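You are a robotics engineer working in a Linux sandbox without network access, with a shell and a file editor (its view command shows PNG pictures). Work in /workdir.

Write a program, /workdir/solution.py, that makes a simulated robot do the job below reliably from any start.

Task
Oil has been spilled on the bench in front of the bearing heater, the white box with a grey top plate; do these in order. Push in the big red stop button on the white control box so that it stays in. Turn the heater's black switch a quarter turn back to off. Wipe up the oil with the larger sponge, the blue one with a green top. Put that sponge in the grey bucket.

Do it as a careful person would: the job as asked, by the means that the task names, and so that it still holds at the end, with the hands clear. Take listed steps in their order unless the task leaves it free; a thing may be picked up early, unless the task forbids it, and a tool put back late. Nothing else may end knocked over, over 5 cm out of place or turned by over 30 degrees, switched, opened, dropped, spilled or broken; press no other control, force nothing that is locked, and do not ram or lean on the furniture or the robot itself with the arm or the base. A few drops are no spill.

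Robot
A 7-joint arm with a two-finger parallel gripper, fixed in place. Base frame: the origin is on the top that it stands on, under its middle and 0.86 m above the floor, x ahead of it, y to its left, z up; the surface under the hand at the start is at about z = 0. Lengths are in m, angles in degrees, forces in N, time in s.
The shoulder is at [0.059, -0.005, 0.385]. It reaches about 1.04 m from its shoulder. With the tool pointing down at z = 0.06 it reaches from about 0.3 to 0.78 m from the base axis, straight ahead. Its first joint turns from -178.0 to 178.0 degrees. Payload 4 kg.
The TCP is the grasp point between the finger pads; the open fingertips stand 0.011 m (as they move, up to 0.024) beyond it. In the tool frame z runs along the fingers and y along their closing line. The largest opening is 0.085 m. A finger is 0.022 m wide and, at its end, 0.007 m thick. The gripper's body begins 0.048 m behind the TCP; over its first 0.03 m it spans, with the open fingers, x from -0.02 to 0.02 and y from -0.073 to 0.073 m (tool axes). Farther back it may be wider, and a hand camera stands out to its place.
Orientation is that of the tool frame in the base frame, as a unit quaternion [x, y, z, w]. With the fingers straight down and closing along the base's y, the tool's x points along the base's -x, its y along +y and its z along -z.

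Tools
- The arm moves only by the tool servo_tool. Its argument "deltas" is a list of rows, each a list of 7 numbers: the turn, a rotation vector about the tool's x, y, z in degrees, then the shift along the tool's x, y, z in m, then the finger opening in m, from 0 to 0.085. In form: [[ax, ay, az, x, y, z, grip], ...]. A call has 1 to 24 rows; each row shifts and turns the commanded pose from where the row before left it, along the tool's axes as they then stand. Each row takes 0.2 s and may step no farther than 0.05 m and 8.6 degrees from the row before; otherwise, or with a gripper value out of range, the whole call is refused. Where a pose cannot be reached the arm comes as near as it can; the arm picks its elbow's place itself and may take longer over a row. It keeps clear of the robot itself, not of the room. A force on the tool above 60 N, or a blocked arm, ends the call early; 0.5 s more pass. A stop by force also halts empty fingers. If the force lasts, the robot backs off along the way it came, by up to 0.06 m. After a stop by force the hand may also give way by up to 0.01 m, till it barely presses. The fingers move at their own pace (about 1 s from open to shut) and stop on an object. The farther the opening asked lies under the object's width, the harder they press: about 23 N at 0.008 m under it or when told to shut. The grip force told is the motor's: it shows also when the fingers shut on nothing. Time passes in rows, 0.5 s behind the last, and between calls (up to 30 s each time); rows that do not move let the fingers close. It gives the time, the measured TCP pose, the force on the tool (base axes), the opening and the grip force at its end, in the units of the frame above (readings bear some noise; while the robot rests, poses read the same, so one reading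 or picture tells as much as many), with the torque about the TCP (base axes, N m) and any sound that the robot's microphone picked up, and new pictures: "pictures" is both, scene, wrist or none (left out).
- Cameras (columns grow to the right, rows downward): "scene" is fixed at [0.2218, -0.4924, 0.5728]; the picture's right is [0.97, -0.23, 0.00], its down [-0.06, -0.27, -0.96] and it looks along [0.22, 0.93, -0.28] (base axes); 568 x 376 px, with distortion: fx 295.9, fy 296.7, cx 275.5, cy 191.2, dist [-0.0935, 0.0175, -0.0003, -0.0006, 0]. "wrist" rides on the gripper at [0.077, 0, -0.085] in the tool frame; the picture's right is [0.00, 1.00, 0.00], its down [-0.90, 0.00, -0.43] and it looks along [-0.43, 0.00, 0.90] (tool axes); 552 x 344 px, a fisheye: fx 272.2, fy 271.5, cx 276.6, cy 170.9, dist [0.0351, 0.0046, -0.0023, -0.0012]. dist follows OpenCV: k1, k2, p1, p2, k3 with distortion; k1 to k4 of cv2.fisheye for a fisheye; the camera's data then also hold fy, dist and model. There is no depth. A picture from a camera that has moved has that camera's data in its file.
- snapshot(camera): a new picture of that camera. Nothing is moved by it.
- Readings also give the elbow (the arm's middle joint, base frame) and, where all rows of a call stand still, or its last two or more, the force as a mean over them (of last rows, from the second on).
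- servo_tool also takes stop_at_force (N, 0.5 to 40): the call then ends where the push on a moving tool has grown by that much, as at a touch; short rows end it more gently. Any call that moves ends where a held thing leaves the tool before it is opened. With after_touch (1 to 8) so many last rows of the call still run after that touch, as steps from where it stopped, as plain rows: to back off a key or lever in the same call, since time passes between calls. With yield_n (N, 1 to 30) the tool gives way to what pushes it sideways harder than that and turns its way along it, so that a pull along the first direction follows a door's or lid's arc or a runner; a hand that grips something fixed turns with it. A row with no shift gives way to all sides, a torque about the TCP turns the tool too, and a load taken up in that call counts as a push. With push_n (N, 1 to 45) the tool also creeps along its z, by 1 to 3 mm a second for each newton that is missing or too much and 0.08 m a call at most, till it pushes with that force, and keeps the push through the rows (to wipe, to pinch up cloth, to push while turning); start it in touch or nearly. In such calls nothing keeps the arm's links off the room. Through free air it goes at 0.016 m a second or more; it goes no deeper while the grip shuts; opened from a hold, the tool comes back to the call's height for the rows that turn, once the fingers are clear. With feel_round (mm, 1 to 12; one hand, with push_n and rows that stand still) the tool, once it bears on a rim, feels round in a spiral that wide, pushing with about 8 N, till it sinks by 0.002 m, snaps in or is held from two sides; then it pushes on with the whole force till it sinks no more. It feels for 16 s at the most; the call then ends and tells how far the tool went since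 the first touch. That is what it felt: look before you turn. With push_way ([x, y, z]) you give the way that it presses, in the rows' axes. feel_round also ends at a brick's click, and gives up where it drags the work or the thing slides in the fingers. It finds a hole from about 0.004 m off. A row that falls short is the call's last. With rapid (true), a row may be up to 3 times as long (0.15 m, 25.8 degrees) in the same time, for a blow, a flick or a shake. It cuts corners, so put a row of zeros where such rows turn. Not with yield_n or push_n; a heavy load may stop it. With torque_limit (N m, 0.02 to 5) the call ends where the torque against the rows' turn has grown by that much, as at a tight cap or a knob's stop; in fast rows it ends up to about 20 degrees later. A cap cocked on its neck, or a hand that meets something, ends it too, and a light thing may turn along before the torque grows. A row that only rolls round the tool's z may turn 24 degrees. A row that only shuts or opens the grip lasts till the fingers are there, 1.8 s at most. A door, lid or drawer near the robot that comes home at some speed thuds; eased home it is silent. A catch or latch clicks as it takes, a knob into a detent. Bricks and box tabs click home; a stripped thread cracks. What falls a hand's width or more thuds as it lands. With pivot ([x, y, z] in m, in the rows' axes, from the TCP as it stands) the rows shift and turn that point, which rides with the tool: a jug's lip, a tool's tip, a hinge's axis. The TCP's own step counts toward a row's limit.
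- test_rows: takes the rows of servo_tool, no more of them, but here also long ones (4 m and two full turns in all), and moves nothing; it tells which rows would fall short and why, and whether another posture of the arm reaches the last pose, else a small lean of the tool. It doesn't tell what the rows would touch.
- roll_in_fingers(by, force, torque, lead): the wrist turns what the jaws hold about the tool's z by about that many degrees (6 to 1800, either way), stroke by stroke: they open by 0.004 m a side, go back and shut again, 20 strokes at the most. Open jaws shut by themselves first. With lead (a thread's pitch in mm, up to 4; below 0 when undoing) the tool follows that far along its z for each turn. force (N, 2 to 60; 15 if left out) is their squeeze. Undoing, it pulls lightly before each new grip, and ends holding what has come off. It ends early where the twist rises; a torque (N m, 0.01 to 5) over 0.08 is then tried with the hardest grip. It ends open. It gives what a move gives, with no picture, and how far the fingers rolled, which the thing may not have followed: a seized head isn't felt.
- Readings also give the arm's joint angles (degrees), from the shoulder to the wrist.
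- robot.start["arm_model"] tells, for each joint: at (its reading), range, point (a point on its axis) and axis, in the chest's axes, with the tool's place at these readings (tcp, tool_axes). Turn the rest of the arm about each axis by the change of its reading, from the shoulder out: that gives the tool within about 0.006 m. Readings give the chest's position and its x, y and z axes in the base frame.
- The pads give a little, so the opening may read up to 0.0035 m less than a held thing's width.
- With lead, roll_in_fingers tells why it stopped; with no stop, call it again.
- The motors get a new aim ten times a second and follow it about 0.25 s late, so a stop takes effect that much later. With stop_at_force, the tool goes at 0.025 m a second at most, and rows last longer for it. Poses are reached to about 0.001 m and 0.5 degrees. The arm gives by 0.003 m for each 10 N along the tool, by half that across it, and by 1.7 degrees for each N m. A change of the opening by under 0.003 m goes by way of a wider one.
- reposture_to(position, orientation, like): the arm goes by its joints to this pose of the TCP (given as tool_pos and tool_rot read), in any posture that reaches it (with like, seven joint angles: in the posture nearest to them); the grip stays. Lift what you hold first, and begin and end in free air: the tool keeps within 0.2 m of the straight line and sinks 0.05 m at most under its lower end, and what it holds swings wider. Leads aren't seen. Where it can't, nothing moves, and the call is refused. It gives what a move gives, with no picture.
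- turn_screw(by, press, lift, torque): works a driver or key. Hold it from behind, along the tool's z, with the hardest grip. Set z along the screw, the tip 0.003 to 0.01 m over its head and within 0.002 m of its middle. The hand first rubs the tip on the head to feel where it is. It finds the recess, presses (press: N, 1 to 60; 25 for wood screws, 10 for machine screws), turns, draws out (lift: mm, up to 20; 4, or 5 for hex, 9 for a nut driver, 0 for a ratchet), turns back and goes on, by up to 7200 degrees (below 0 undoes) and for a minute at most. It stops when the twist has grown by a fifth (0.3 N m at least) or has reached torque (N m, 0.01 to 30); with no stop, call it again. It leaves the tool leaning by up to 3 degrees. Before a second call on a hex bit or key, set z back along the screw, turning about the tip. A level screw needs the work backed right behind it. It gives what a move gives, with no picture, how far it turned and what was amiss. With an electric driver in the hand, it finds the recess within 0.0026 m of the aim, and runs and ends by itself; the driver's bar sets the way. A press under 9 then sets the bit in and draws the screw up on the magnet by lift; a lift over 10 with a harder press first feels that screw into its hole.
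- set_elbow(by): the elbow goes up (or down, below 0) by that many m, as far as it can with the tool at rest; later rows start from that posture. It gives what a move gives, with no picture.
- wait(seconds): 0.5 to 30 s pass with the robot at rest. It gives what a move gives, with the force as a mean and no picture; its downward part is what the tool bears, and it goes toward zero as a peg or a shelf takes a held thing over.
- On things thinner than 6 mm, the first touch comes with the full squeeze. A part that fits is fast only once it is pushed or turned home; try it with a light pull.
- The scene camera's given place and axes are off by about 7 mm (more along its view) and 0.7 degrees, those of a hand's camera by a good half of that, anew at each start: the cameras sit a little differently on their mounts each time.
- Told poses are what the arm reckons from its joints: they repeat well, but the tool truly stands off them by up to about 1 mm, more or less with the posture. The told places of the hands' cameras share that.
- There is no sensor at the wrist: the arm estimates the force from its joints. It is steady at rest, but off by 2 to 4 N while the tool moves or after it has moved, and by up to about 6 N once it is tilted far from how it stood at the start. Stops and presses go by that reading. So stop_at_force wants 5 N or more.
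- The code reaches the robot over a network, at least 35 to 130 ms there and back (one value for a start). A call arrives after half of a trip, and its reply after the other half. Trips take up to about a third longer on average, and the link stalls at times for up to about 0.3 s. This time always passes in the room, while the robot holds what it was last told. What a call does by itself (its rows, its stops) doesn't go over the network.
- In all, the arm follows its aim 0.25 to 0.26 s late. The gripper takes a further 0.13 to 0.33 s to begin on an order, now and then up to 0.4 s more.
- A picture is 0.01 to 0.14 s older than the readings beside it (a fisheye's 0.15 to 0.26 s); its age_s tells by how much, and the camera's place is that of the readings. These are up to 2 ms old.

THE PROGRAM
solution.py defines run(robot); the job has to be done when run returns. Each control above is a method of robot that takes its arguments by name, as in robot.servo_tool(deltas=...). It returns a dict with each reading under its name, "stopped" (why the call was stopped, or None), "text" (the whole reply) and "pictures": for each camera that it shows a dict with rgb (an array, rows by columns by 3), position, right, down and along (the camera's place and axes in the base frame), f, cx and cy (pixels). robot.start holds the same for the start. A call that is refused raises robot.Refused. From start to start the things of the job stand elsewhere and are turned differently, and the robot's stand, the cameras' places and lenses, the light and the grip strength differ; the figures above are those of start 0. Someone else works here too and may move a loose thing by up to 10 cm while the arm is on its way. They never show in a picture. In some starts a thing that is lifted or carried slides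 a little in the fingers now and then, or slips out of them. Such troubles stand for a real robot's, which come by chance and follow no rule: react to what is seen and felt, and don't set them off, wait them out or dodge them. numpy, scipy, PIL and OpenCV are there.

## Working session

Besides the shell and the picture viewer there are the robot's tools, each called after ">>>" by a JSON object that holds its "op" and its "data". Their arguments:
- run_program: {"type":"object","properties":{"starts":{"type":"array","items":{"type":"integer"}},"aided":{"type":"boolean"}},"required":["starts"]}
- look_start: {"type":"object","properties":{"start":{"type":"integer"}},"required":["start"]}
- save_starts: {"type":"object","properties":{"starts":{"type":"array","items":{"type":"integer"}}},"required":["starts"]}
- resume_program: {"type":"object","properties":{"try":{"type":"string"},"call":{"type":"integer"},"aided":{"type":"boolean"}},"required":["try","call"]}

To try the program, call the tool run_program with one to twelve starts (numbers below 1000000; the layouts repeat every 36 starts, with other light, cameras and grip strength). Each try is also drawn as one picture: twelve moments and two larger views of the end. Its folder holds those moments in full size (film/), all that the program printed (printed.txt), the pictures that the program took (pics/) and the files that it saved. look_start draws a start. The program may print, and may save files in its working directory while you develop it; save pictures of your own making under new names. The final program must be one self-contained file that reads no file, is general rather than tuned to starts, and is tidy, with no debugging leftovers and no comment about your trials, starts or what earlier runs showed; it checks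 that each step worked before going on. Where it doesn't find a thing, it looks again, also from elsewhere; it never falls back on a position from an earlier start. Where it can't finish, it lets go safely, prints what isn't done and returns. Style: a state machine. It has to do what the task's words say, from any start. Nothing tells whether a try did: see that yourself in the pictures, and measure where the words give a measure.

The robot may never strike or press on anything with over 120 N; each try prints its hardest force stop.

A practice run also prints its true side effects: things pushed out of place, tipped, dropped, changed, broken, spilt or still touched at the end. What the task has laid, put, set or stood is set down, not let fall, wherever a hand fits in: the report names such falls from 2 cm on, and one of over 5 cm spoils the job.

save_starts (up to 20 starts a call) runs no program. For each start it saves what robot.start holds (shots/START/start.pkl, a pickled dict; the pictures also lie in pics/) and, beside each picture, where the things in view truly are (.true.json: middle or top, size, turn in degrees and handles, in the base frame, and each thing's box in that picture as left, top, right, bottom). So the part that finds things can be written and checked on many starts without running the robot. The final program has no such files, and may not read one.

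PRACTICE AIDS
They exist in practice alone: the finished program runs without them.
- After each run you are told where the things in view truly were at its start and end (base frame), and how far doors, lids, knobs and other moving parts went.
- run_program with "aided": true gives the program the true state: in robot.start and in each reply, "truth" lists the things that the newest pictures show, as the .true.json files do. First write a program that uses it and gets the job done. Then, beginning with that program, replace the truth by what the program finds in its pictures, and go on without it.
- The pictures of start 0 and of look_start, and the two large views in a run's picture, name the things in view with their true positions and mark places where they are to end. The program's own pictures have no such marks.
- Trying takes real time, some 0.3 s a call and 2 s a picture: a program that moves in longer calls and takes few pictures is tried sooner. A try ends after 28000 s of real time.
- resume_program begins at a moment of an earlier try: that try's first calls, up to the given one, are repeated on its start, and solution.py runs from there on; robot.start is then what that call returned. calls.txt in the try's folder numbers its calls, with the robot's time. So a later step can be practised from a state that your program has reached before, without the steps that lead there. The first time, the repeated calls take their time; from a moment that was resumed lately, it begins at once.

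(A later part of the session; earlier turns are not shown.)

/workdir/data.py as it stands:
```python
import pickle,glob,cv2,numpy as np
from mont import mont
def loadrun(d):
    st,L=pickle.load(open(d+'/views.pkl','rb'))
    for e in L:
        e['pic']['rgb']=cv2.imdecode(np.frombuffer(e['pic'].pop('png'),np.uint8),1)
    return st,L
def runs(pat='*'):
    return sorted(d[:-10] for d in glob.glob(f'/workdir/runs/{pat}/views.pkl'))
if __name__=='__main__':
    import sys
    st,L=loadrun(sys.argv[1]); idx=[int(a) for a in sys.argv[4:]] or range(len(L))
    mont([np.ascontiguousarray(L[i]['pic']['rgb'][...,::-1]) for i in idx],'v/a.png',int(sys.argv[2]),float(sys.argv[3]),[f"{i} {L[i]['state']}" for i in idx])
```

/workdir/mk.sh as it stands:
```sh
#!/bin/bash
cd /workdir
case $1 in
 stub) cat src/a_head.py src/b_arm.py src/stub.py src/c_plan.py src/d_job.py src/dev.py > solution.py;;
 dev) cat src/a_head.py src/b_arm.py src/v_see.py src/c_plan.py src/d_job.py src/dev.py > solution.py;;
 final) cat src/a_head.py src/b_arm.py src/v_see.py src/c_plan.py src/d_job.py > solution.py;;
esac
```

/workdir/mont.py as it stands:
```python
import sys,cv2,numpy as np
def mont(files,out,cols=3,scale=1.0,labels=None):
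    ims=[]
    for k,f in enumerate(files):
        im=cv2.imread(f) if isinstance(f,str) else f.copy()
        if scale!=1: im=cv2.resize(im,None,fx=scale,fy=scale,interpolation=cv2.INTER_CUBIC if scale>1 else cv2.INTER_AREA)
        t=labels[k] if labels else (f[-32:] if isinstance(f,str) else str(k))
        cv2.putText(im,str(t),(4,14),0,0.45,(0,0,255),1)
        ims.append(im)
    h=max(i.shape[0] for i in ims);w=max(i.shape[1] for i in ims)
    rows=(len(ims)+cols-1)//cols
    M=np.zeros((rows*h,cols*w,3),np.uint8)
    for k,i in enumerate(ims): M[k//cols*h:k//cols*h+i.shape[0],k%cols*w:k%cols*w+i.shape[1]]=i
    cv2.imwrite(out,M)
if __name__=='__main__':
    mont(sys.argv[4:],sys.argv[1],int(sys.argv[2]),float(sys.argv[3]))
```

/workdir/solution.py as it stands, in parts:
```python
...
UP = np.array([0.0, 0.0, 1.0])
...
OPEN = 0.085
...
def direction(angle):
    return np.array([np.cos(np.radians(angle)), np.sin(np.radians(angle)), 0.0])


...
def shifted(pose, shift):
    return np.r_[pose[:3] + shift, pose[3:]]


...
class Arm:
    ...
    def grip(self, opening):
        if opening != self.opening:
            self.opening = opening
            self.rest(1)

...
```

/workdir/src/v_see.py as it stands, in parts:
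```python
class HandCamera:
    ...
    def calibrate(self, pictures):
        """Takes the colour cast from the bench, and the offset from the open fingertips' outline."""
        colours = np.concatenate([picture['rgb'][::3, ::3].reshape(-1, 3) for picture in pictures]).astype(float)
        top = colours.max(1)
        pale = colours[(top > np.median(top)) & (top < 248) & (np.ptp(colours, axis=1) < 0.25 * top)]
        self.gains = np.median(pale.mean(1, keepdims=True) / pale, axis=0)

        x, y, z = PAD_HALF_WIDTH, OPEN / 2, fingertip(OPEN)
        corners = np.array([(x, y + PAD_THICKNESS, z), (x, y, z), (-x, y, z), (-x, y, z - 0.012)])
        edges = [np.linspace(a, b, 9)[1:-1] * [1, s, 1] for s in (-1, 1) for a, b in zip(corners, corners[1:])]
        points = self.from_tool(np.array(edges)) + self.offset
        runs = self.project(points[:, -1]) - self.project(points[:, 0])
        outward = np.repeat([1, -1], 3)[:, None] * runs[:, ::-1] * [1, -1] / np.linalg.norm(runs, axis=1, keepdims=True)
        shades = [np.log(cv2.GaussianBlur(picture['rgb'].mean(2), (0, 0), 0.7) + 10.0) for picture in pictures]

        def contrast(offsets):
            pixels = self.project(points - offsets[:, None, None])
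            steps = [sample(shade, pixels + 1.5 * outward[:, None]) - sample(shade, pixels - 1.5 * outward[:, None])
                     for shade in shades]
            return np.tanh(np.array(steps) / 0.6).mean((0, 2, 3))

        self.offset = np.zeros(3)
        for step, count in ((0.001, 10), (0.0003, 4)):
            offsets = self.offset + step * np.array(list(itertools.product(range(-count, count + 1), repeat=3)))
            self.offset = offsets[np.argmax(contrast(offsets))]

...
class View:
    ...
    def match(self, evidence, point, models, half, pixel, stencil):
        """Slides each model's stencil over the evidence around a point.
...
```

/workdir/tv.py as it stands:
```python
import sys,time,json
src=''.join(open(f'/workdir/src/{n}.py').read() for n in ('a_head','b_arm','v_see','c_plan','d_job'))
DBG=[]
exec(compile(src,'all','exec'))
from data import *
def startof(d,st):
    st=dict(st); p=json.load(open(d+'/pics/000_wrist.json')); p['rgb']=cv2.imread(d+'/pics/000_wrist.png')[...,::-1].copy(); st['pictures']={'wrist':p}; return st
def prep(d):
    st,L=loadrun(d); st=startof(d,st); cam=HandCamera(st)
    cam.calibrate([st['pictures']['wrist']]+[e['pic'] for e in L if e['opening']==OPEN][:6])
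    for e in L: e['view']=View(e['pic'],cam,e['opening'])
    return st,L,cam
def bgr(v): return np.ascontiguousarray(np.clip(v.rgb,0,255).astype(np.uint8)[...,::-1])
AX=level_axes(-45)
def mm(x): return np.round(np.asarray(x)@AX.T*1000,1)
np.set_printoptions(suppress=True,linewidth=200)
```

>>> {"op": "run_program", "data": {"starts": [88,99,96,64,66,70,1003,2010,3021,40007,512345,777777]}}

```text
start 88: the program ran to its end; ended at 169 s after 93 calls; force stops 0; side effects: none; picture: runs/015_start88/film.png
truly, at the start (base frame, m): cell stop button middle [0.671, -0.049, 0.075], slid to 0.0 (shut 0.0, open 0.006); heater switch middle [0.708, 0.129, 0.045], turned to 90.0 degrees (shut 0.0, open 90.0); cleaning sponge middle [0.546, 0.023, 0.016]; bucket middle [0.293, 0.291, 0.133], turned 152.0 degrees; degreaser spray bottle trigger middle [0.411, -0.381, 0.18], turned to -0.0 degrees (shut 0.0, open 20.0)
truly, at the end (base frame, m): cell stop button middle [0.675, -0.053, 0.075], slid to 0.006 (shut 0.0, open 0.006); heater switch middle [0.708, 0.129, 0.045], turned to -0.0 degrees (shut 0.0, open 90.0); cleaning sponge middle [0.305, 0.297, 0.02]; bucket middle [0.293, 0.291, 0.133], turned 152.0 degrees; bucket handle middle [0.355, 0.409, 0.238], turned to 93.0 degrees (shut 93.0, open -93.0)
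truly, parts that move: cell stop button slides from 0 (shut) to 6 (open) mm: 0 at the start, 0 to 6 on the way, 6 at the end; heater switch turns from 0 (shut) to 90 (open) degrees: 90 at the start, -0 to 90 on the way, -0 at the end; degreaser spray bottle trigger turns from 0 (shut) to 20 (open) degrees: -0 at the start, -0 to -0 on the way, -0 at the end; bucket handle turns from 93 (shut) to -93 (open) degrees: 93 at the start, 93 to 93 on the way, 93 at the end; reset button slides from 0 (shut) to 4 (open) mm: -0 at the start, -0 to -0 on the way, -0 at the end; bench scale tare button slides from 0 (shut) to 2 (open) mm: -0 at the start, -0 to -0 on the way, -0 at the end; gauge lifting handle slides from 0 (shut) to 42 (open) mm: -0 at the start, -0 to -0 on the way, -0 at the end; middle bench drawer slides from 0 (shut) to 380 (open) mm: 0 at the start, 0 to 0 on the way, 0 at the end
The stop button stays 6.0 mm in; heard: click.
The switch stands 50 degrees from off.
The switch stands -1 degrees from off.
The job is done.
begin survey press_button find_switch turn_switch turn_switch pick_sponge wipe check_bench put_in_bucket check_bucket

start 99: the program ran to its end; ended at 135 s after 83 calls; force stops 0; side effects: none; picture: runs/015_start99/film.png
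truly, at the start (base frame, m): cell stop button middle [0.706, -0.013, 0.075], slid to 0.0 (shut 0.0, open 0.006); heater switch middle [0.744, 0.165, 0.045], turned to 90.0 degrees (shut 0.0, open 90.0); cleaning sponge middle [0.516, 0.116, 0.016]; bucket middle [0.393, 0.396, 0.133], turned 49.0 degrees; bucket handle middle [0.493, 0.309, 0.238], turned to 93.0 degrees (shut 93.0, open -93.0)
truly, at the end (base frame, m): cell stop button middle [0.711, -0.017, 0.075], slid to 0.006 (shut 0.0, open 0.006); heater switch middle [0.744, 0.165, 0.045], turned to -0.0 degrees (shut 0.0, open 90.0); cleaning sponge middle [0.4, 0.406, 0.02]; bucket middle [0.393, 0.396, 0.133], turned 49.0 degrees; bucket handle middle [0.493, 0.309, 0.238], turned to 93.0 degrees (shut 93.0, open -93.0)
truly, parts that move: cell stop button slides from 0 (shut) to 6 (open) mm: 0 at the start, 0 to 6 on the way, 6 at the end; heater switch turns from 0 (shut) to 90 (open) degrees: 90 at the start, -0 to 90 on the way, -0 at the end; bucket handle turns from 93 (shut) to -93 (open) degrees: 93 at the start, 93 to 93 on the way, 93 at the end; reset button slides from 0 (shut) to 4 (open) mm: -0 at the start, -0 to -0 on the way, -0 at the end; bench scale tare button slides from 0 (shut) to 2 (open) mm: -0 at the start, -0 to -0 on the way, -0 at the end; degreaser spray bottle trigger turns from 0 (shut) to 20 (open) degrees: -0 at the start, -0 to -0 on the way, -0 at the end; gauge lifting handle slides from 0 (shut) to 42 (open) mm: -0 at the start, -0 to -0 on the way, -0 at the end
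The stop button stays 5.2 mm in; heard: click.
The switch stands 0 degrees from off.
The job is done.
begin survey press_button find_switch turn_switch pick_sponge wipe check_bench put_in_bucket check_bucket

start 96: the program ran to its end; ended at 186 s after 119 calls; force stops 0; side effects: none; picture: runs/015_start96/film.png
truly, at the start (base frame, m): cell stop button middle [0.671, -0.049, 0.075], slid to 0.0 (shut 0.0, open 0.006); heater switch middle [0.708, 0.129, 0.045], turned to 90.0 degrees (shut 0.0, open 90.0); cleaning sponge middle [0.602, 0.132, 0.016]; bucket middle [0.385, 0.407, 0.133], turned 143.0 degrees; bucket handle middle [0.464, 0.514, 0.238], turned to 93.0 degrees (shut 93.0, open -93.0)
truly, at the end (base frame, m): cell stop button middle [0.675, -0.053, 0.075], slid to 0.006 (shut 0.0, open 0.006); heater switch middle [0.708, 0.129, 0.045], turned to -0.0 degrees (shut 0.0, open 90.0); cleaning sponge middle [0.395, 0.41, 0.02]; bucket middle [0.385, 0.407, 0.133], turned 143.0 degrees; bucket handle middle [0.464, 0.514, 0.238], turned to 93.0 degrees (shut 93.0, open -93.0)
truly, parts that move: cell stop button slides from 0 (shut) to 6 (open) mm: 0 at the start, 0 to 6 on the way, 6 at the end; heater switch turns from 0 (shut) to 90 (open) degrees: 90 at the start, -0 to 90 on the way, -0 at the end; bucket handle turns from 93 (shut) to -93 (open) degrees: 93 at the start, 93 to 93 on the way, 93 at the end; reset button slides from 0 (shut) to 4 (open) mm: -0 at the start, -0 to -0 on the way, -0 at the end; bench scale tare button slides from 0 (shut) to 2 (open) mm: -0 at the start, -0 to -0 on the way, -0 at the end; degreaser spray bottle trigger turns from 0 (shut) to 20 (open) degrees: -0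 at the start, -0 to -0 on the way, -0 at the end; gauge lifting handle slides from 0 (shut) to 42 (open) mm: -0 at the start, -0 to -0 on the way, -0 at the end
The stop button stays 5.9 mm in; heard: click.
The switch stands 51 degrees from off.
The switch stands 1 degrees from off.
The job is done.
begin survey press_button find_switch pick_sponge park_sponge find_switch turn_switch turn_switch pick_sponge wipe check_bench put_in_bucket check_bucket

start 64: the program ran to its end; ended at 140 s after 84 calls; force stops 0; side effects: none; picture: runs/015_start64/film.png
truly, at the start (base frame, m): cell stop button middle [0.671, -0.049, 0.075], slid to 0.0 (shut 0.0, open 0.006); heater switch middle [0.708, 0.129, 0.045], turned to 90.0 degrees (shut 0.0, open 90.0); cleaning sponge middle [0.52, 0.094, 0.016]; bucket middle [0.368, 0.309, 0.133], turned 123.0 degrees; bucket handle middle [0.479, 0.382, 0.238], turned to 93.0 degrees (shut 93.0, open -93.0)
truly, at the end (base frame, m): cell stop button middle [0.675, -0.053, 0.075], slid to 0.006 (shut 0.0, open 0.006); heater switch middle [0.708, 0.129, 0.045], turned to -0.0 degrees (shut 0.0, open 90.0); cleaning sponge middle [0.375, 0.294, 0.02]; bucket middle [0.368, 0.309, 0.133], turned 123.0 degrees; bucket handle middle [0.479, 0.382, 0.238], turned to 93.0 degrees (shut 93.0, open -93.0); dowel pin middle [0.318, 0.035, 0.028], turned -45.0 degrees; dowel pin middle [0.258, 0.018, 0.036], turned -45.0 degrees
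truly, parts that move: cell stop button slides from 0 (shut) to 6 (open) mm: 0 at the start, 0 to 6 on the way, 6 at the end; heater switch turns from 0 (shut) to 90 (open) degrees: 90 at the start, -0 to 90 on the way, -0 at the end; bucket handle turns from 93 (shut) to -93 (open) degrees: 93 at the start, 93 to 93 on the way, 93 at the end; reset button slides from 0 (shut) to 4 (open) mm: -0 at the start, -0 to -0 on the way, -0 at the end; bench scale tare button slides from 0 (shut) to 2 (open) mm: -0 at the start, -0 to -0 on the way, -0 at the end; degreaser spray bottle trigger turns from 0 (shut) to 20 (open) degrees: -0 at the start, -0 to -0 on the way, -0 at the end; gauge lifting handle slides from 0 (shut) to 42 (open) mm: -0 at the start, -0 to -0 on the way, -0 at the end
The stop button stays 5.6 mm in; heard: click.
The switch stands -1 degrees from off.
The job is done.
begin survey press_button find_switch turn_switch pick_sponge wipe check_bench put_in_bucket check_bucket

start 66: the program ran to its end; ended at 145 s after 92 calls; force stops 0; side effects: none; picture: runs/015_start66/film.png
truly, at the start (base frame, m): cell stop button middle [0.636, -0.084, 0.075], slid to 0.0 (shut 0.0, open 0.006); heater switch middle [0.673, 0.094, 0.045], turned to 90.0 degrees (shut 0.0, open 90.0); cleaning sponge middle [0.501, 0.068, 0.016]; bucket middle [0.332, 0.315, 0.133], turned -89.0 degrees; bucket handle middle [0.199, 0.311, 0.238], turned to 93.0 degrees (shut 93.0, open -93.0)
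truly, at the end (base frame, m): cell stop button middle [0.64, -0.088, 0.075], slid to 0.006 (shut 0.0, open 0.006); heater switch middle [0.673, 0.094, 0.045], turned to -0.0 degrees (shut 0.0, open 90.0); cleaning sponge middle [0.349, 0.321, 0.02]; bucket middle [0.332, 0.315, 0.133], turned -89.0 degrees; bucket handle middle [0.199, 0.311, 0.238], turned to 93.0 degrees (shut 93.0, open -93.0)
truly, parts that move: cell stop button slides from 0 (shut) to 6 (open) mm: 0 at the start, 0 to 6 on the way, 6 at the end; heater switch turns from 0 (shut) to 90 (open) degrees: 90 at the start, -0 to 90 on the way, -0 at the end; bucket handle turns from 93 (shut) to -93 (open) degrees: 93 at the start, 93 to 93 on the way, 93 at the end; reset button slides from 0 (shut) to 4 (open) mm: -0 at the start, -0 to -0 on the way, -0 at the end; bench scale tare button slides from 0 (shut) to 2 (open) mm: -0 at the start, -0 to -0 on the way, -0 at the end; gauge lifting handle slides from 0 (shut) to 42 (open) mm: -0 at the start, -0 to -0 on the way, -0 at the end; degreaser spray bottle trigger turns from 0 (shut) to 20 (open) degrees: -0 at the start, -0 to -0 on the way, -0 at the end
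The stop button stays 6.1 mm in; heard: click.
The switch stands 52 degrees from off.
The switch stands -1 degrees from off.
The job is done.
begin survey press_button find_switch turn_switch turn_switch pick_sponge wipe check_bench put_in_bucket check_bucket

start 70: the program ran to its end; ended at 151 s after 94 calls; force stops 0; side effects: none; picture: runs/015_start70/film.png
truly, at the start (base frame, m): cell stop button middle [0.671, -0.049, 0.075], slid to 0.0 (shut 0.0, open 0.006); heater switch middle [0.708, 0.129, 0.045], turned to 90.0 degrees (shut 0.0, open 90.0); cleaning sponge middle [0.586, -0.027, 0.016]; bucket middle [0.369, 0.328, 0.133], turned -73.0 degrees; bucket handle middle [0.242, 0.289, 0.238], turned to 93.0 degrees (shut 93.0, open -93.0)
truly, at the end (base frame, m): cell stop button middle [0.675, -0.053, 0.075], slid to 0.006 (shut 0.0, open 0.006); heater switch middle [0.708, 0.129, 0.045], turned to -0.0 degrees (shut 0.0, open 90.0); cleaning sponge middle [0.379, 0.314, 0.02]; bucket middle [0.369, 0.328, 0.133], turned -73.0 degrees; bucket handle middle [0.242, 0.289, 0.238], turned to 93.0 degrees (shut 93.0, open -93.0); dowel pin middle [0.318, 0.035, 0.028], turned -45.0 degrees
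truly, parts that move: cell stop button slides from 0 (shut) to 6 (open) mm: 0 at the start, 0 to 6 on the way, 6 at the end; heater switch turns from 0 (shut) to 90 (open) degrees: 90 at the start, -0 to 90 on the way, -0 at the end; bucket handle turns from 93 (shut) to -93 (open) degrees: 93 at the start, 93 to 93 on the way, 93 at the end; reset button slides from 0 (shut) to 4 (open) mm: -0 at the start, -0 to -0 on the way, -0 at the end; bench scale tare button slides from 0 (shut) to 2 (open) mm: -0 at the start, -0 to -0 on the way, -0 at the end; gauge lifting handle slides from 0 (shut) to 42 (open) mm: -0 at the start, -0 to -0 on the way, -0 at the end; degreaser spray bottle trigger turns from 0 (shut) to 20 (open) degrees: -0 at the start, -0 to -0 on the way, -0 at the end; middle bench drawer slides from 0 (shut) to 380 (open) mm: 0 at the start, 0 to 0 on the way, 0 at the end
The stop button stays 6.0 mm in; heard: click.
The switch stands 52 degrees from off.
The switch stands 1 degrees from off.
The job is done.
begin survey press_button find_switch turn_switch turn_switch pick_sponge wipe check_bench put_in_bucket check_bucket

start 1003: the program ran to its end; ended at 141 s after 84 calls; force stops 0; side effects: none; picture: runs/015_start1003/film.png
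truly, at the start (base frame, m): cell stop button middle [0.671, -0.049, 0.075], slid to 0.0 (shut 0.0, open 0.006); heater switch middle [0.708, 0.129, 0.045], turned to 90.0 degrees (shut 0.0, open 90.0); cleaning sponge middle [0.624, -0.015, 0.016]; bucket middle [0.4, 0.359, 0.133], turned 14.0 degrees; bucket handle middle [0.432, 0.231, 0.238], turned to 93.0 degrees (shut 93.0, open -93.0)
truly, at the end (base frame, m): cell stop button middle [0.675, -0.053, 0.075], slid to 0.006 (shut 0.0, open 0.006); heater switch middle [0.708, 0.129, 0.045], turned to 0.0 degrees (shut 0.0, open 90.0); cleaning sponge middle [0.409, 0.371, 0.02]; bucket middle [0.4, 0.359, 0.133], turned 14.0 degrees; bucket handle middle [0.432, 0.231, 0.238], turned to 93.0 degrees (shut 93.0, open -93.0)
truly, parts that move: cell stop button slides from 0 (shut) to 6 (open) mm: 0 at the start, 0 to 6 on the way, 6 at the end; heater switch turns from 0 (shut) to 90 (open) degrees: 90 at the start, -0 to 90 on the way, 0 at the end; bucket handle turns from 93 (shut) to -93 (open) degrees: 93 at the start, 93 to 93 on the way, 93 at the end; reset button slides from 0 (shut) to 4 (open) mm: -0 at the start, -0 to -0 on the way, -0 at the end; bench scale tare button slides from 0 (shut) to 2 (open) mm: -0 at the start, -0 to -0 on the way, -0 at the end; gauge lifting handle slides from 0 (shut) to 42 (open) mm: -0 at the start, -0 to -0 on the way, -0 at the end; degreaser spray bottle trigger turns from 0 (shut) to 20 (open) degrees: -0 at the start, -0 to -0 on the way, -0 at the end; middle bench drawer slides from 0 (shut) to 380 (open) mm: 0 at the start, 0 to 0 on the way, 0 at the end
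The stop button stays 6.0 mm in; heard: click.
The switch stands 0 degrees from off.
The job is done.
begin survey press_button find_switch turn_switch pick_sponge wipe check_bench put_in_bucket check_bucket

start 2010: the program ran to its end; ended at 146 s after 83 calls; force stops 0; side effects: none; picture: runs/015_start2010/film.png
truly, at the start (base frame, m): cell stop button middle [0.636, -0.084, 0.075], slid to 0.0 (shut 0.0, open 0.006); heater switch middle [0.673, 0.094, 0.045], turned to 90.0 degrees (shut 0.0, open 90.0); cleaning sponge middle [0.501, 0.068, 0.016]; bucket middle [0.332, 0.315, 0.133], turned -89.0 degrees; degreaser spray bottle trigger middle [0.375, -0.417, 0.18], turned to -0.0 degrees (shut 0.0, open 20.0)
truly, at the end (base frame, m): cell stop button middle [0.64, -0.088, 0.075], slid to 0.006 (shut 0.0, open 0.006); heater switch middle [0.673, 0.094, 0.045], turned to 0.0 degrees (shut 0.0, open 90.0); cleaning sponge middle [0.342, 0.322, 0.02]; bucket middle [0.332, 0.315, 0.133], turned -89.0 degrees; bucket handle middle [0.199, 0.311, 0.238], turned to 93.0 degrees (shut 93.0, open -93.0)
truly, parts that move: cell stop button slides from 0 (shut) to 6 (open) mm: 0 at the start, 0 to 6 on the way, 6 at the end; heater switch turns from 0 (shut) to 90 (open) degrees: 90 at the start, -0 to 90 on the way, 0 at the end; degreaser spray bottle trigger turns from 0 (shut) to 20 (open) degrees: -0 at the start, -0 to -0 on the way, -0 at the end; bucket handle turns from 93 (shut) to -93 (open) degrees: 93 at the start, 93 to 93 on the way, 93 at the end; reset button slides from 0 (shut) to 4 (open) mm: -0 at the start, -0 to -0 on the way, -0 at the end; bench scale tare button slides from 0 (shut) to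 2 (open) mm: -0 at the start, -0 to -0 on the way, -0 at the end; gauge lifting handle slides from 0 (shut) to 42 (open) mm: -0 at the start, -0 to -0 on the way, -0 at the end
The stop button stays 6.1 mm in; heard: click.
The switch stands 0 degrees from off.
The job is done.
begin survey press_button find_switch turn_switch pick_sponge wipe check_bench put_in_bucket check_bucket

start 3021: the program ran to its end; ended at 150 s after 93 calls; force stops 0; side effects: none; picture: runs/015_start3021/film.png
truly, at the start (base frame, m): cell stop button middle [0.671, -0.049, 0.075], slid to 0.0 (shut 0.0, open 0.006); heater switch middle [0.708, 0.129, 0.045], turned to 90.0 degrees (shut 0.0, open 90.0); cleaning sponge middle [0.685, 0.025, 0.017]; bucket middle [0.329, 0.336, 0.133], turned -59.0 degrees; bucket handle middle [0.215, 0.268, 0.238], turned to 93.0 degrees (shut 93.0, open -93.0)
truly, at the end (base frame, m): cell stop button middle [0.675, -0.053, 0.075], slid to 0.006 (shut 0.0, open 0.006); heater switch middle [0.708, 0.129, 0.045], turned to -0.0 degrees (shut 0.0, open 90.0); cleaning sponge middle [0.343, 0.343, 0.02]; bucket middle [0.329, 0.336, 0.133], turned -59.0 degrees; bucket handle middle [0.215, 0.268, 0.238], turned to 93.0 degrees (shut 93.0, open -93.0)
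truly, parts that move: cell stop button slides from 0 (shut) to 6 (open) mm: 0 at the start, 0 to 6 on the way, 6 at the end; heater switch turns from 0 (shut) to 90 (open) degrees: 90 at the start, -0 to 90 on the way, -0 at the end; bucket handle turns from 93 (shut) to -93 (open) degrees: 93 at the start, 93 to 93 on the way, 93 at the end; reset button slides from 0 (shut) to 4 (open) mm: -0 at the start, -0 to -0 on the way, -0 at the end; bench scale tare button slides from 0 (shut) to 2 (open) mm: -0 at the start, -0 to -0 on the way, -0 at the end; gauge lifting handle slides from 0 (shut) to 42 (open) mm: -0 at the start, -0 to -0 on the way, -0 at the end; degreaser spray bottle trigger turns from 0 (shut) to 20 (open) degrees: -0 at the start, -0 to -0 on the way, -0 at the end; middle bench drawer slides from 0 (shut) to 380 (open) mm: 0 at the start, 0 to 0 on the way, 0 at the end
The stop button stays 5.9 mm in; heard: click.
The switch stands 53 degrees from off.
The switch stands 1 degrees from off.
The job is done.
begin survey press_button find_switch turn_switch turn_switch pick_sponge wipe check_bench put_in_bucket check_bucket

start 40007: the program ran to its end; ended at 144 s after 85 calls; force stops 0; side effects: none; picture: runs/015_start40007/film.png
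truly, at the start (base frame, m): cell stop button middle [0.671, -0.049, 0.075], slid to 0.0 (shut 0.0, open 0.006); heater switch middle [0.708, 0.129, 0.045], turned to 90.0 degrees (shut 0.0, open 90.0); cleaning sponge middle [0.466, 0.049, 0.016]; bucket middle [0.376, 0.345, 0.133], turned 7.0 degrees; bucket handle middle [0.393, 0.214, 0.238], turned to 93.0 degrees (shut 93.0, open -93.0)
truly, at the end (base frame, m): cell stop button middle [0.675, -0.053, 0.075], slid to 0.006 (shut 0.0, open 0.006); heater switch middle [0.708, 0.129, 0.045], turned to -0.0 degrees (shut 0.0, open 90.0); cleaning sponge middle [0.384, 0.335, 0.02]; bucket middle [0.376, 0.345, 0.133], turned 7.0 degrees; bucket handle middle [0.393, 0.214, 0.238], turned to 93.0 degrees (shut 93.0, open -93.0)
truly, parts that move: cell stop button slides from 0 (shut) to 6 (open) mm: 0 at the start, 0 to 6 on the way, 6 at the end; heater switch turns from 0 (shut) to 90 (open) degrees: 90 at the start, -0 to 90 on the way, -0 at the end; bucket handle turns from 93 (shut) to -93 (open) degrees: 93 at the start, 93 to 93 on the way, 93 at the end; reset button slides from 0 (shut) to 4 (open) mm: -0 at the start, -0 to -0 on the way, -0 at the end; bench scale tare button slides from 0 (shut) to 2 (open) mm: -0 at the start, -0 to -0 on the way, -0 at the end; gauge lifting handle slides from 0 (shut) to 42 (open) mm: -0 at the start, -0 to -0 on the way, -0 at the end
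The stop button stays 6.0 mm in; heard: click.
The switch stands 0 degrees from off.
The job is done.
begin survey press_button find_switch turn_switch pick_sponge wipe check_bench put_in_bucket check_bucket

start 512345: the program ran to its end; ended at 176 s after 112 calls; force stops 0; side effects: none; picture: runs/015_start512345/film.png
truly, at the start (base frame, m): cell stop button middle [0.706, -0.013, 0.075], slid to 0.0 (shut 0.0, open 0.006); heater switch middle [0.744, 0.164, 0.045], turned to 90.0 degrees (shut 0.0, open 90.0); cleaning sponge middle [0.664, 0.18, 0.016]; bucket middle [0.368, 0.338, 0.133], turned 64.0 degrees; bucket handle middle [0.487, 0.279, 0.238], turned to 93.0 degrees (shut 93.0, open -93.0)
truly, at the end (base frame, m): cell stop button middle [0.711, -0.018, 0.075], slid to 0.006 (shut 0.0, open 0.006); heater switch middle [0.744, 0.164, 0.045], turned to -0.0 degrees (shut 0.0, open 90.0); cleaning sponge middle [0.382, 0.338, 0.02]; bucket middle [0.368, 0.338, 0.133], turned 64.0 degrees; bucket handle middle [0.487, 0.279, 0.238], turned to 93.0 degrees (shut 93.0, open -93.0); dowel pin middle [0.354, 0.071, 0.028], turned -45.0 degrees; dowel pin middle [0.293, 0.053, 0.036], turned -45.0 degrees
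truly, parts that move: cell stop button slides from 0 (shut) to 6 (open) mm: 0 at the start, 0 to 6 on the way, 6 at the end; heater switch turns from 0 (shut) to 90 (open) degrees: 90 at the start, -0 to 90 on the way, -0 at the end; bucket handle turns from 93 (shut) to -93 (open) degrees: 93 at the start, 93 to 93 on the way, 93 at the end; reset button slides from 0 (shut) to 4 (open) mm: -0 at the start, -0 to -0 on the way, -0 at the end; bench scale tare button slides from 0 (shut) to 2 (open) mm: -0 at the start, -0 to -0 on the way, -0 at the end; gauge lifting handle slides from 0 (shut) to 42 (open) mm: -0 at the start, -0 to -0 on the way, -0 at the end
The stop button stays 5.4 mm in; heard: click.
The switch stands 0 degrees from off.
The job is done.
begin survey press_button find_switch pick_sponge park_sponge find_switch turn_switch pick_sponge wipe check_bench put_in_bucket check_bucket

start 777777: the program ran to its end; ended at 165 s after 104 calls; force stops 0; side effects: none; picture: runs/015_start777777/film.png
truly, at the start (base frame, m): cell stop button middle [0.671, -0.049, 0.075], slid to 0.0 (shut 0.0, open 0.006); heater switch middle [0.708, 0.129, 0.045], turned to 90.0 degrees (shut 0.0, open 90.0); cleaning sponge middle [0.685, 0.025, 0.017]; bucket middle [0.329, 0.336, 0.133], turned -59.0 degrees; bucket handle middle [0.215, 0.268, 0.238], turned to 93.0 degrees (shut 93.0, open -93.0)
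truly, at the end (base frame, m): cell stop button middle [0.675, -0.053, 0.075], slid to 0.006 (shut 0.0, open 0.006); heater switch middle [0.708, 0.129, 0.045], turned to 0.0 degrees (shut 0.0, open 90.0); cleaning sponge middle [0.339, 0.341, 0.02]; bucket middle [0.329, 0.336, 0.133], turned -59.0 degrees; bucket handle middle [0.215, 0.268, 0.238], turned to 93.0 degrees (shut 93.0, open -93.0); dowel pin middle [0.318, 0.035, 0.028], turned -45.0 degrees
truly, parts that move: cell stop button slides from 0 (shut) to 6 (open) mm: 0 at the start, 0 to 6 on the way, 6 at the end; heater switch turns from 0 (shut) to 90 (open) degrees: 90 at the start, -0 to 90 on the way, 0 at the end; bucket handle turns from 93 (shut) to -93 (open) degrees: 93 at the start, 93 to 93 on the way, 93 at the end; reset button slides from 0 (shut) to 4 (open) mm: -0 at the start, -0 to -0 on the way, -0 at the end; bench scale tare button slides from 0 (shut) to 2 (open) mm: -0 at the start, -0 to -0 on the way, -0 at the end; degreaser spray bottle trigger turns from 0 (shut) to 20 (open) degrees: -0 at the start, -0 to -0 on the way, -0 at the end; gauge lifting handle slides from 0 (shut) to 42 (open) mm: -0 at the start, -0 to -0 on the way, -0 at the end
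The stop button stays 6.3 mm in; heard: click.
The switch stands -1 degrees from off.
The job is done.
begin survey press_button find_switch turn_switch pick_sponge park_sponge pick_sponge wipe check_bench put_in_bucket check_bucket
```

```bash
cd /workdir && cat > t25.py <<'EOF'
import sys
from data import *
ims=[];lab=[]
for d in runs(sys.argv[1]):
    st,L=loadrun(d)
    e=[e for e in L if e['state']=='check_bench']
    if e: ims.append(np.ascontiguousarray(e[-1]['pic']['rgb'][:200,110:440,::-1])); lab.append(d.split('_')[-1])
mont(ims,'v/a.png',4,1.1,lab)
EOF
python3 t25.py '015*'
```

```text
(no output)
```

View /workdir/v/a.png

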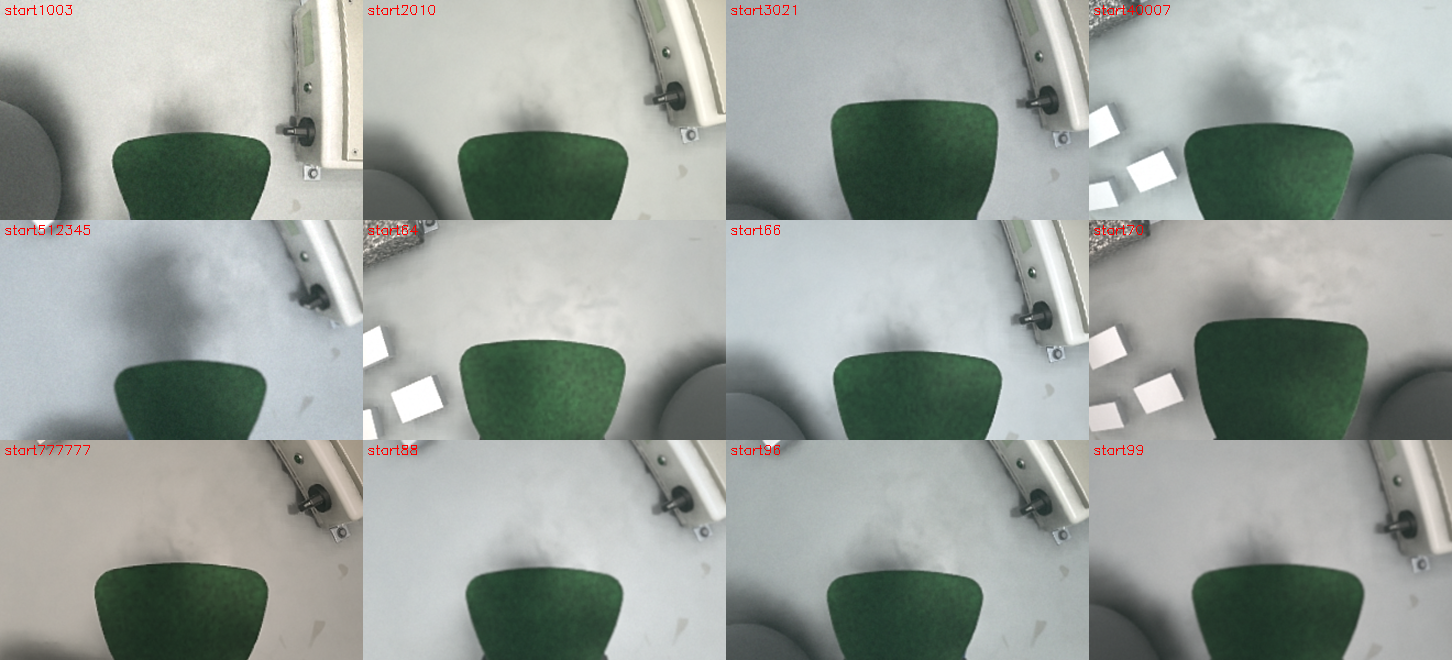

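```bash
cd /workdir && cat > src/fault.py <<'EOF'


_run=run
_Job=Job
class Job(_Job):
    done=set()
    def once(s,k):
        if k in s.done: return False
        s.done.add(k); print('  [test]',k); return True
    def look_down_on(s,point,distance):
        return _Job.look_down_on(s,point,distance)
    def search_sponge(s):
        sp=_Job.search_sponge(s)
        if s.once('believed sponge place off'):
            sp.middle=sp.middle+0.07*direction(s.room.inward+150)
        return sp
    def move(s,*poses,**o):
        if s.hold and len(poses)>6 and s.once('sponge left on the bench mid-wipe'):
            s.arm.move(*poses[:2],step=0.012); g=s.arm.opening
            s.arm.grip(OPEN); s.arm.move(shifted(s.arm.aim,0.06*UP)); s.arm.grip(g)
            return _Job.move(s,shifted(s.arm.aim,0.01*UP))
        return _Job.move(s,*poses,**o)
    def put_in_bucket(s):
        if s.hold and s.once('believed grip shape off'):
            s.hold.shape=np.roll(s.hold.shape,60,1)
        elif s.once('believed bucket place off'):
            s.room.bucket=s.room.bucket+0.09*direction(170)
        return _Job.put_in_bucket(s)
EOF
./mk.sh final && cp solution.py good_final.py && ./mk.sh dev && cat src/fault.py >> solution.py
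```

```text
(no output)
```

>>> {"op": "run_program", "data": {"starts": [44,50,61]}}

```text
start 44: the program ran to its end; ended at 250 s after 163 calls; force stops 0; side effects: none; picture: runs/016_start44/film.png
truly, at the start (base frame, m): cell stop button middle [0.671, -0.049, 0.075], slid to 0.0 (shut 0.0, open 0.006); heater switch middle [0.708, 0.129, 0.045], turned to 90.0 degrees (shut 0.0, open 90.0); cleaning sponge middle [0.512, 0.163, 0.016]; bucket middle [0.33, 0.343, 0.133], turned -129.0 degrees; bucket handle middle [0.228, 0.427, 0.238], turned to 93.0 degrees (shut 93.0, open -93.0)
truly, at the end (base frame, m): cell stop button middle [0.675, -0.053, 0.075], slid to 0.006 (shut 0.0, open 0.006); heater switch middle [0.708, 0.129, 0.045], turned to -0.0 degrees (shut 0.0, open 90.0); cleaning sponge middle [0.345, 0.343, 0.02]; bucket middle [0.33, 0.343, 0.133], turned -129.0 degrees; bucket handle middle [0.228, 0.427, 0.238], turned to 93.0 degrees (shut 93.0, open -93.0); dowel pin middle [0.318, 0.035, 0.028], turned -45.0 degrees
truly, parts that move: cell stop button slides from 0 (shut) to 6 (open) mm: 0 at the start, 0 to 6 on the way, 6 at the end; heater switch turns from 0 (shut) to 90 (open) degrees: 90 at the start, -0 to 90 on the way, -0 at the end; bucket handle turns from 93 (shut) to -93 (open) degrees: 93 at the start, 93 to 93 on the way, 93 at the end; reset button slides from 0 (shut) to 4 (open) mm: -0 at the start, -0 to -0 on the way, -0 at the end; bench scale tare button slides from 0 (shut) to 2 (open) mm: -0 at the start, -0 to -0 on the way, -0 at the end; gauge lifting handle slides from 0 (shut) to 42 (open) mm: -0 at the start, -0 to -0 on the way, -0 at the end; degreaser spray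 bottle trigger turns from 0 (shut) to 20 (open) degrees: -0 at the start, -0 to -0 on the way, -0 at the end; marker start button slides from 0 (shut) to 4 (open) mm: -0 at the start, -0 to -0 on the way, -0 at the end
The stop button stays 6.2 mm in; heard: click.
The switch stands 52 degrees from off.
The switch stands 0 degrees from off.
  [test] believed sponge place off
The sponge is no longer where it was.
  [test] sponge left on the bench mid-wipe
The sponge has left the fingers.
  [test] believed grip shape off
The sponge has slid in the fingers.
  [test] believed bucket place off
The bucket is no longer where it was.
The job is done.
begin survey press_button find_switch turn_switch turn_switch pick_sponge pick_sponge wipe pick_sponge wipe check_bench put_in_bucket park_sponge pick_sponge put_in_bucket put_in_bucket check_bucket

start 50: the program ran to its end; ended at 220 s after 150 calls; force stops 0; side effects: none; picture: runs/016_start50/film.png
truly, at the start (base frame, m): cell stop button middle [0.706, -0.013, 0.075], slid to 0.0 (shut 0.0, open 0.006); heater switch middle [0.744, 0.165, 0.045], turned to 90.0 degrees (shut 0.0, open 90.0); cleaning sponge middle [0.583, 0.345, 0.016]; bucket middle [0.272, 0.298, 0.133], turned -137.0 degrees; bucket handle middle [0.182, 0.395, 0.238], turned to 93.0 degrees (shut 93.0, open -93.0)
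truly, at the end (base frame, m): cell stop button middle [0.711, -0.017, 0.075], slid to 0.006 (shut 0.0, open 0.006); heater switch middle [0.744, 0.165, 0.045], turned to 0.0 degrees (shut 0.0, open 90.0); cleaning sponge middle [0.283, 0.304, 0.02]; bucket middle [0.272, 0.298, 0.133], turned -137.0 degrees; bucket handle middle [0.182, 0.395, 0.238], turned to 93.0 degrees (shut 93.0, open -93.0); dowel block middle [0.262, 0.021, 0.015], turned -135.0 degrees
truly, parts that move: cell stop button slides from 0 (shut) to 6 (open) mm: 0 at the start, 0 to 6 on the way, 6 at the end; heater switch turns from 0 (shut) to 90 (open) degrees: 90 at the start, -0 to 90 on the way, 0 at the end; bucket handle turns from 93 (shut) to -93 (open) degrees: 93 at the start, 93 to 93 on the way, 93 at the end; reset button slides from 0 (shut) to 4 (open) mm: -0 at the start, -0 to -0 on the way, -0 at the end; bench scale tare button slides from 0 (shut) to 2 (open) mm: -0 at the start, -0 to -0 on the way, -0 at the end; degreaser spray bottle trigger turns from 0 (shut) to 20 (open) degrees: -0 at the start, -0 to -0 on the way, -0 at the end; gauge lifting handle slides from 0 (shut) to 42 (open) mm: -0 at the start, -0 to -0 on the way, -0 at the end; middle bench drawer slides from 0 (shut) to 380 (open) mm: 0 at the start, 0 to 0 on the way, 0 at the end
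The stop button stays 5.6 mm in; heard: click.
The switch stands -1 degrees from off.
  [test] believed sponge place off
The sponge is no longer where it was.
  [test] sponge left on the bench mid-wipe
The sponge has left the fingers.
  [test] believed grip shape off
The sponge has slid in the fingers.
  [test] believed bucket place off
The bucket is no longer where it was.
The job is done.
begin survey press_button find_switch turn_switch pick_sponge pick_sponge wipe pick_sponge wipe check_bench put_in_bucket park_sponge pick_sponge put_in_bucket put_in_bucket check_bucket

start 61: the program ran to its end; ended at 230 s after 151 calls; force stops 0; side effects: none; picture: runs/016_start61/film.png
truly, at the start (base frame, m): cell stop button middle [0.706, -0.013, 0.075], slid to 0.0 (shut 0.0, open 0.006); heater switch middle [0.744, 0.165, 0.045], turned to 90.0 degrees (shut 0.0, open 90.0); cleaning sponge middle [0.617, 0.217, 0.016]; bucket middle [0.381, 0.332, 0.133], turned -139.0 degrees; bucket handle middle [0.294, 0.432, 0.238], turned to 93.0 degrees (shut 93.0, open -93.0)
truly, at the end (base frame, m): cell stop button middle [0.711, -0.017, 0.075], slid to 0.006 (shut 0.0, open 0.006); heater switch middle [0.744, 0.165, 0.045], turned to 0.0 degrees (shut 0.0, open 90.0); cleaning sponge middle [0.391, 0.34, 0.02]; bucket middle [0.381, 0.332, 0.133], turned -139.0 degrees; bucket handle middle [0.294, 0.432, 0.238], turned to 93.0 degrees (shut 93.0, open -93.0); dowel pin middle [0.354, 0.071, 0.028], turned -45.0 degrees; dowel pin middle [0.293, 0.053, 0.036], turned -45.0 degrees
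truly, parts that move: cell stop button slides from 0 (shut) to 6 (open) mm: 0 at the start, 0 to 6 on the way, 6 at the end; heater switch turns from 0 (shut) to 90 (open) degrees: 90 at the start, -0 to 90 on the way, 0 at the end; bucket handle turns from 93 (shut) to -93 (open) degrees: 93 at the start, 93 to 93 on the way, 93 at the end; reset button slides from 0 (shut) to 4 (open) mm: -0 at the start, -0 to -0 on the way, -0 at the end; bench scale tare button slides from 0 (shut) to 2 (open) mm: -0 at the start, -0 to -0 on the way, -0 at the end; gauge lifting handle slides from 0 (shut) to 42 (open) mm: -0 at the start, -0 to -0 on the way, -0 at the end; degreaser spray bottle trigger turns from 0 (shut) to 20 (open) degrees: -0 at the start, -0 to -0 on the way, -0 at the end; marker start button slides from 0 (shut) to 4 (open) mm: -0 at the start, -0 to -0 on the way, -0 at the end
The stop button stays 5.4 mm in; heard: click.
The switch stands 1 degrees from off.
  [test] believed sponge place off
The sponge is no longer where it was.
  [test] sponge left on the bench mid-wipe
The sponge has left the fingers.
  [test] believed grip shape off
The sponge has slid in the fingers.
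  [test] believed bucket place off
The bucket is no longer where it was.
The job is done.
begin survey press_button find_switch turn_switch pick_sponge pick_sponge wipe pick_sponge wipe check_bench put_in_bucket park_sponge pick_sponge put_in_bucket put_in_bucket check_bucket
```

```bash
cd /workdir && cat > t26.py <<'EOF'
from tv import *
w=0
for d in runs('0[01]*'):
    try: st,L=loadrun(d); st=startof(d,st)
    except Exception: continue
    P=[st['pictures']['wrist']]+[e['pic'] for e in L[:2]]
    c=np.concatenate([p['rgb'][::3,::3].reshape(-1,3) for p in P]).astype(float); top=c.max(1)
    a=c[(top>np.median(top))&(top<248)&(np.ptp(c,axis=1)<0.25*top)]
    b=c[(top>np.median(top[top<248]))&(top<248)&(np.ptp(c,axis=1)<0.25*top)]
    g=[np.median(x.mean(1,keepdims=True)/x,axis=0) for x in (a,b)]
    w=max(w,np.abs(g[0]-g[1]).max())
    if (top>=248).mean()>0.12: print(d[-11:],(top>=248).mean().round(2),len(a),len(b),g[0].round(3),g[1].round(3))
print('largest change',w)
EOF
python3 t26.py
python3 - <<'EOF'
p='/workdir/src/v_see.py'; s=open(p).read()
s=s.replace('''        top = colours.max(1)
        pale = colours[(top > np.median(top)) & (top < 248) & (np.ptp(colours, axis=1) < 0.25 * top)]
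''','''        colours = colours[colours.max(1) < 248]
        top = colours.max(1)
        pale = colours[(top > np.median(top)) & (np.ptp(colours, axis=1) < 0.25 * top)]
''')
open(p,'w').write(s)
EOF
./mk.sh final && python3 - <<'EOF'
import ast,re,collections
s=open('/workdir/solution.py').read(); t=ast.parse(s)
words=collections.Counter(re.findall(r'\w+',s))
names=set()
for n in ast.walk(t):
    if isinstance(n,(ast.FunctionDef,ast.ClassDef)): names.add(n.name)
    if isinstance(n,ast.Name) and isinstance(n.ctx,ast.Store): names.add(n.id)
    if isinstance(n,ast.Attribute) and isinstance(n.ctx,ast.Store): names.add(n.attr)
    if isinstance(n,ast.alias): names.add(n.asname or n.name)
print('used once:',[n for n in names if words[n]<2])
print(len(s.splitlines()),'lines; longest',max(map(len,s.splitlines())))
print([l for l in s.splitlines() if re.search(r'open\(|pickle|DBG|truth|trial|\[test|start \d',l)])
print([i for i,l in enumerate(s.splitlines()) if re.match(r'(def|class) ',l) and s.splitlines()[i-1].strip()+s.splitlines()[i-2].strip() and not s.splitlines()[i-2].startswith('#')])
EOF
grep -n '#' solution.py; tail -5 solution.py
```

```text
/009_start0 0.33 10305 19621 [1.026 1.003 0.973] [1.023 1.004 0.974]
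largest change 0.003180154797759016
used once: []
1232 lines; longest 120
[]
[]
21:# The gripper
27:# Sizes of the things
34:# Room taken by fixed things: (inward from, to), (along from, to), top.
35:AROUND_KNOB = (((0.0, 0.2), (-0.04, 0.16), 0.082),          # the heater
36:               ((0.015, 0.2), (-0.025, 0.145), 0.1),        # its plate and the bearing
37:               ((-0.02, 0.2), (0.19, 0.36), 0.06),          # the gauge's base
38:               ((0.01, 0.2), (0.22, 0.34), 0.33),           # the gauge
39:               ((0.17, 0.4), (-1.0, 1.0), 0.6))             # the wall and its pegs
40:AROUND_BUTTON = (((0.04, 0.13), (-0.16, 0.045), 0.132),     # the control box
41:                 ((0.028, 0.04), (-0.15, -0.05), 0.105))    # its other controls
43:# How the job is done
46:LOOKOUTS = ((35, 0.47, 0.48), (5, 0.55, 0.38), (20, 0.5, 0.44), (-20, 0.5, 0.44),     # bearing, distance, height
49:SQUEEZE = 0.63                              # of the sponge's width
50:SPILL_AREA, DROP_AREA = 3e-4, 5e-5          # the least that is taken for the spill, and for a rest of it
472:# The stop button and the switch
572:# The bucket, the sponge and the oil
888:    # Moving and looking
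932:    # States: the controls
1064:    # States: the sponge
        return 'finished'


def run(robot):
    Job(robot).run()
```

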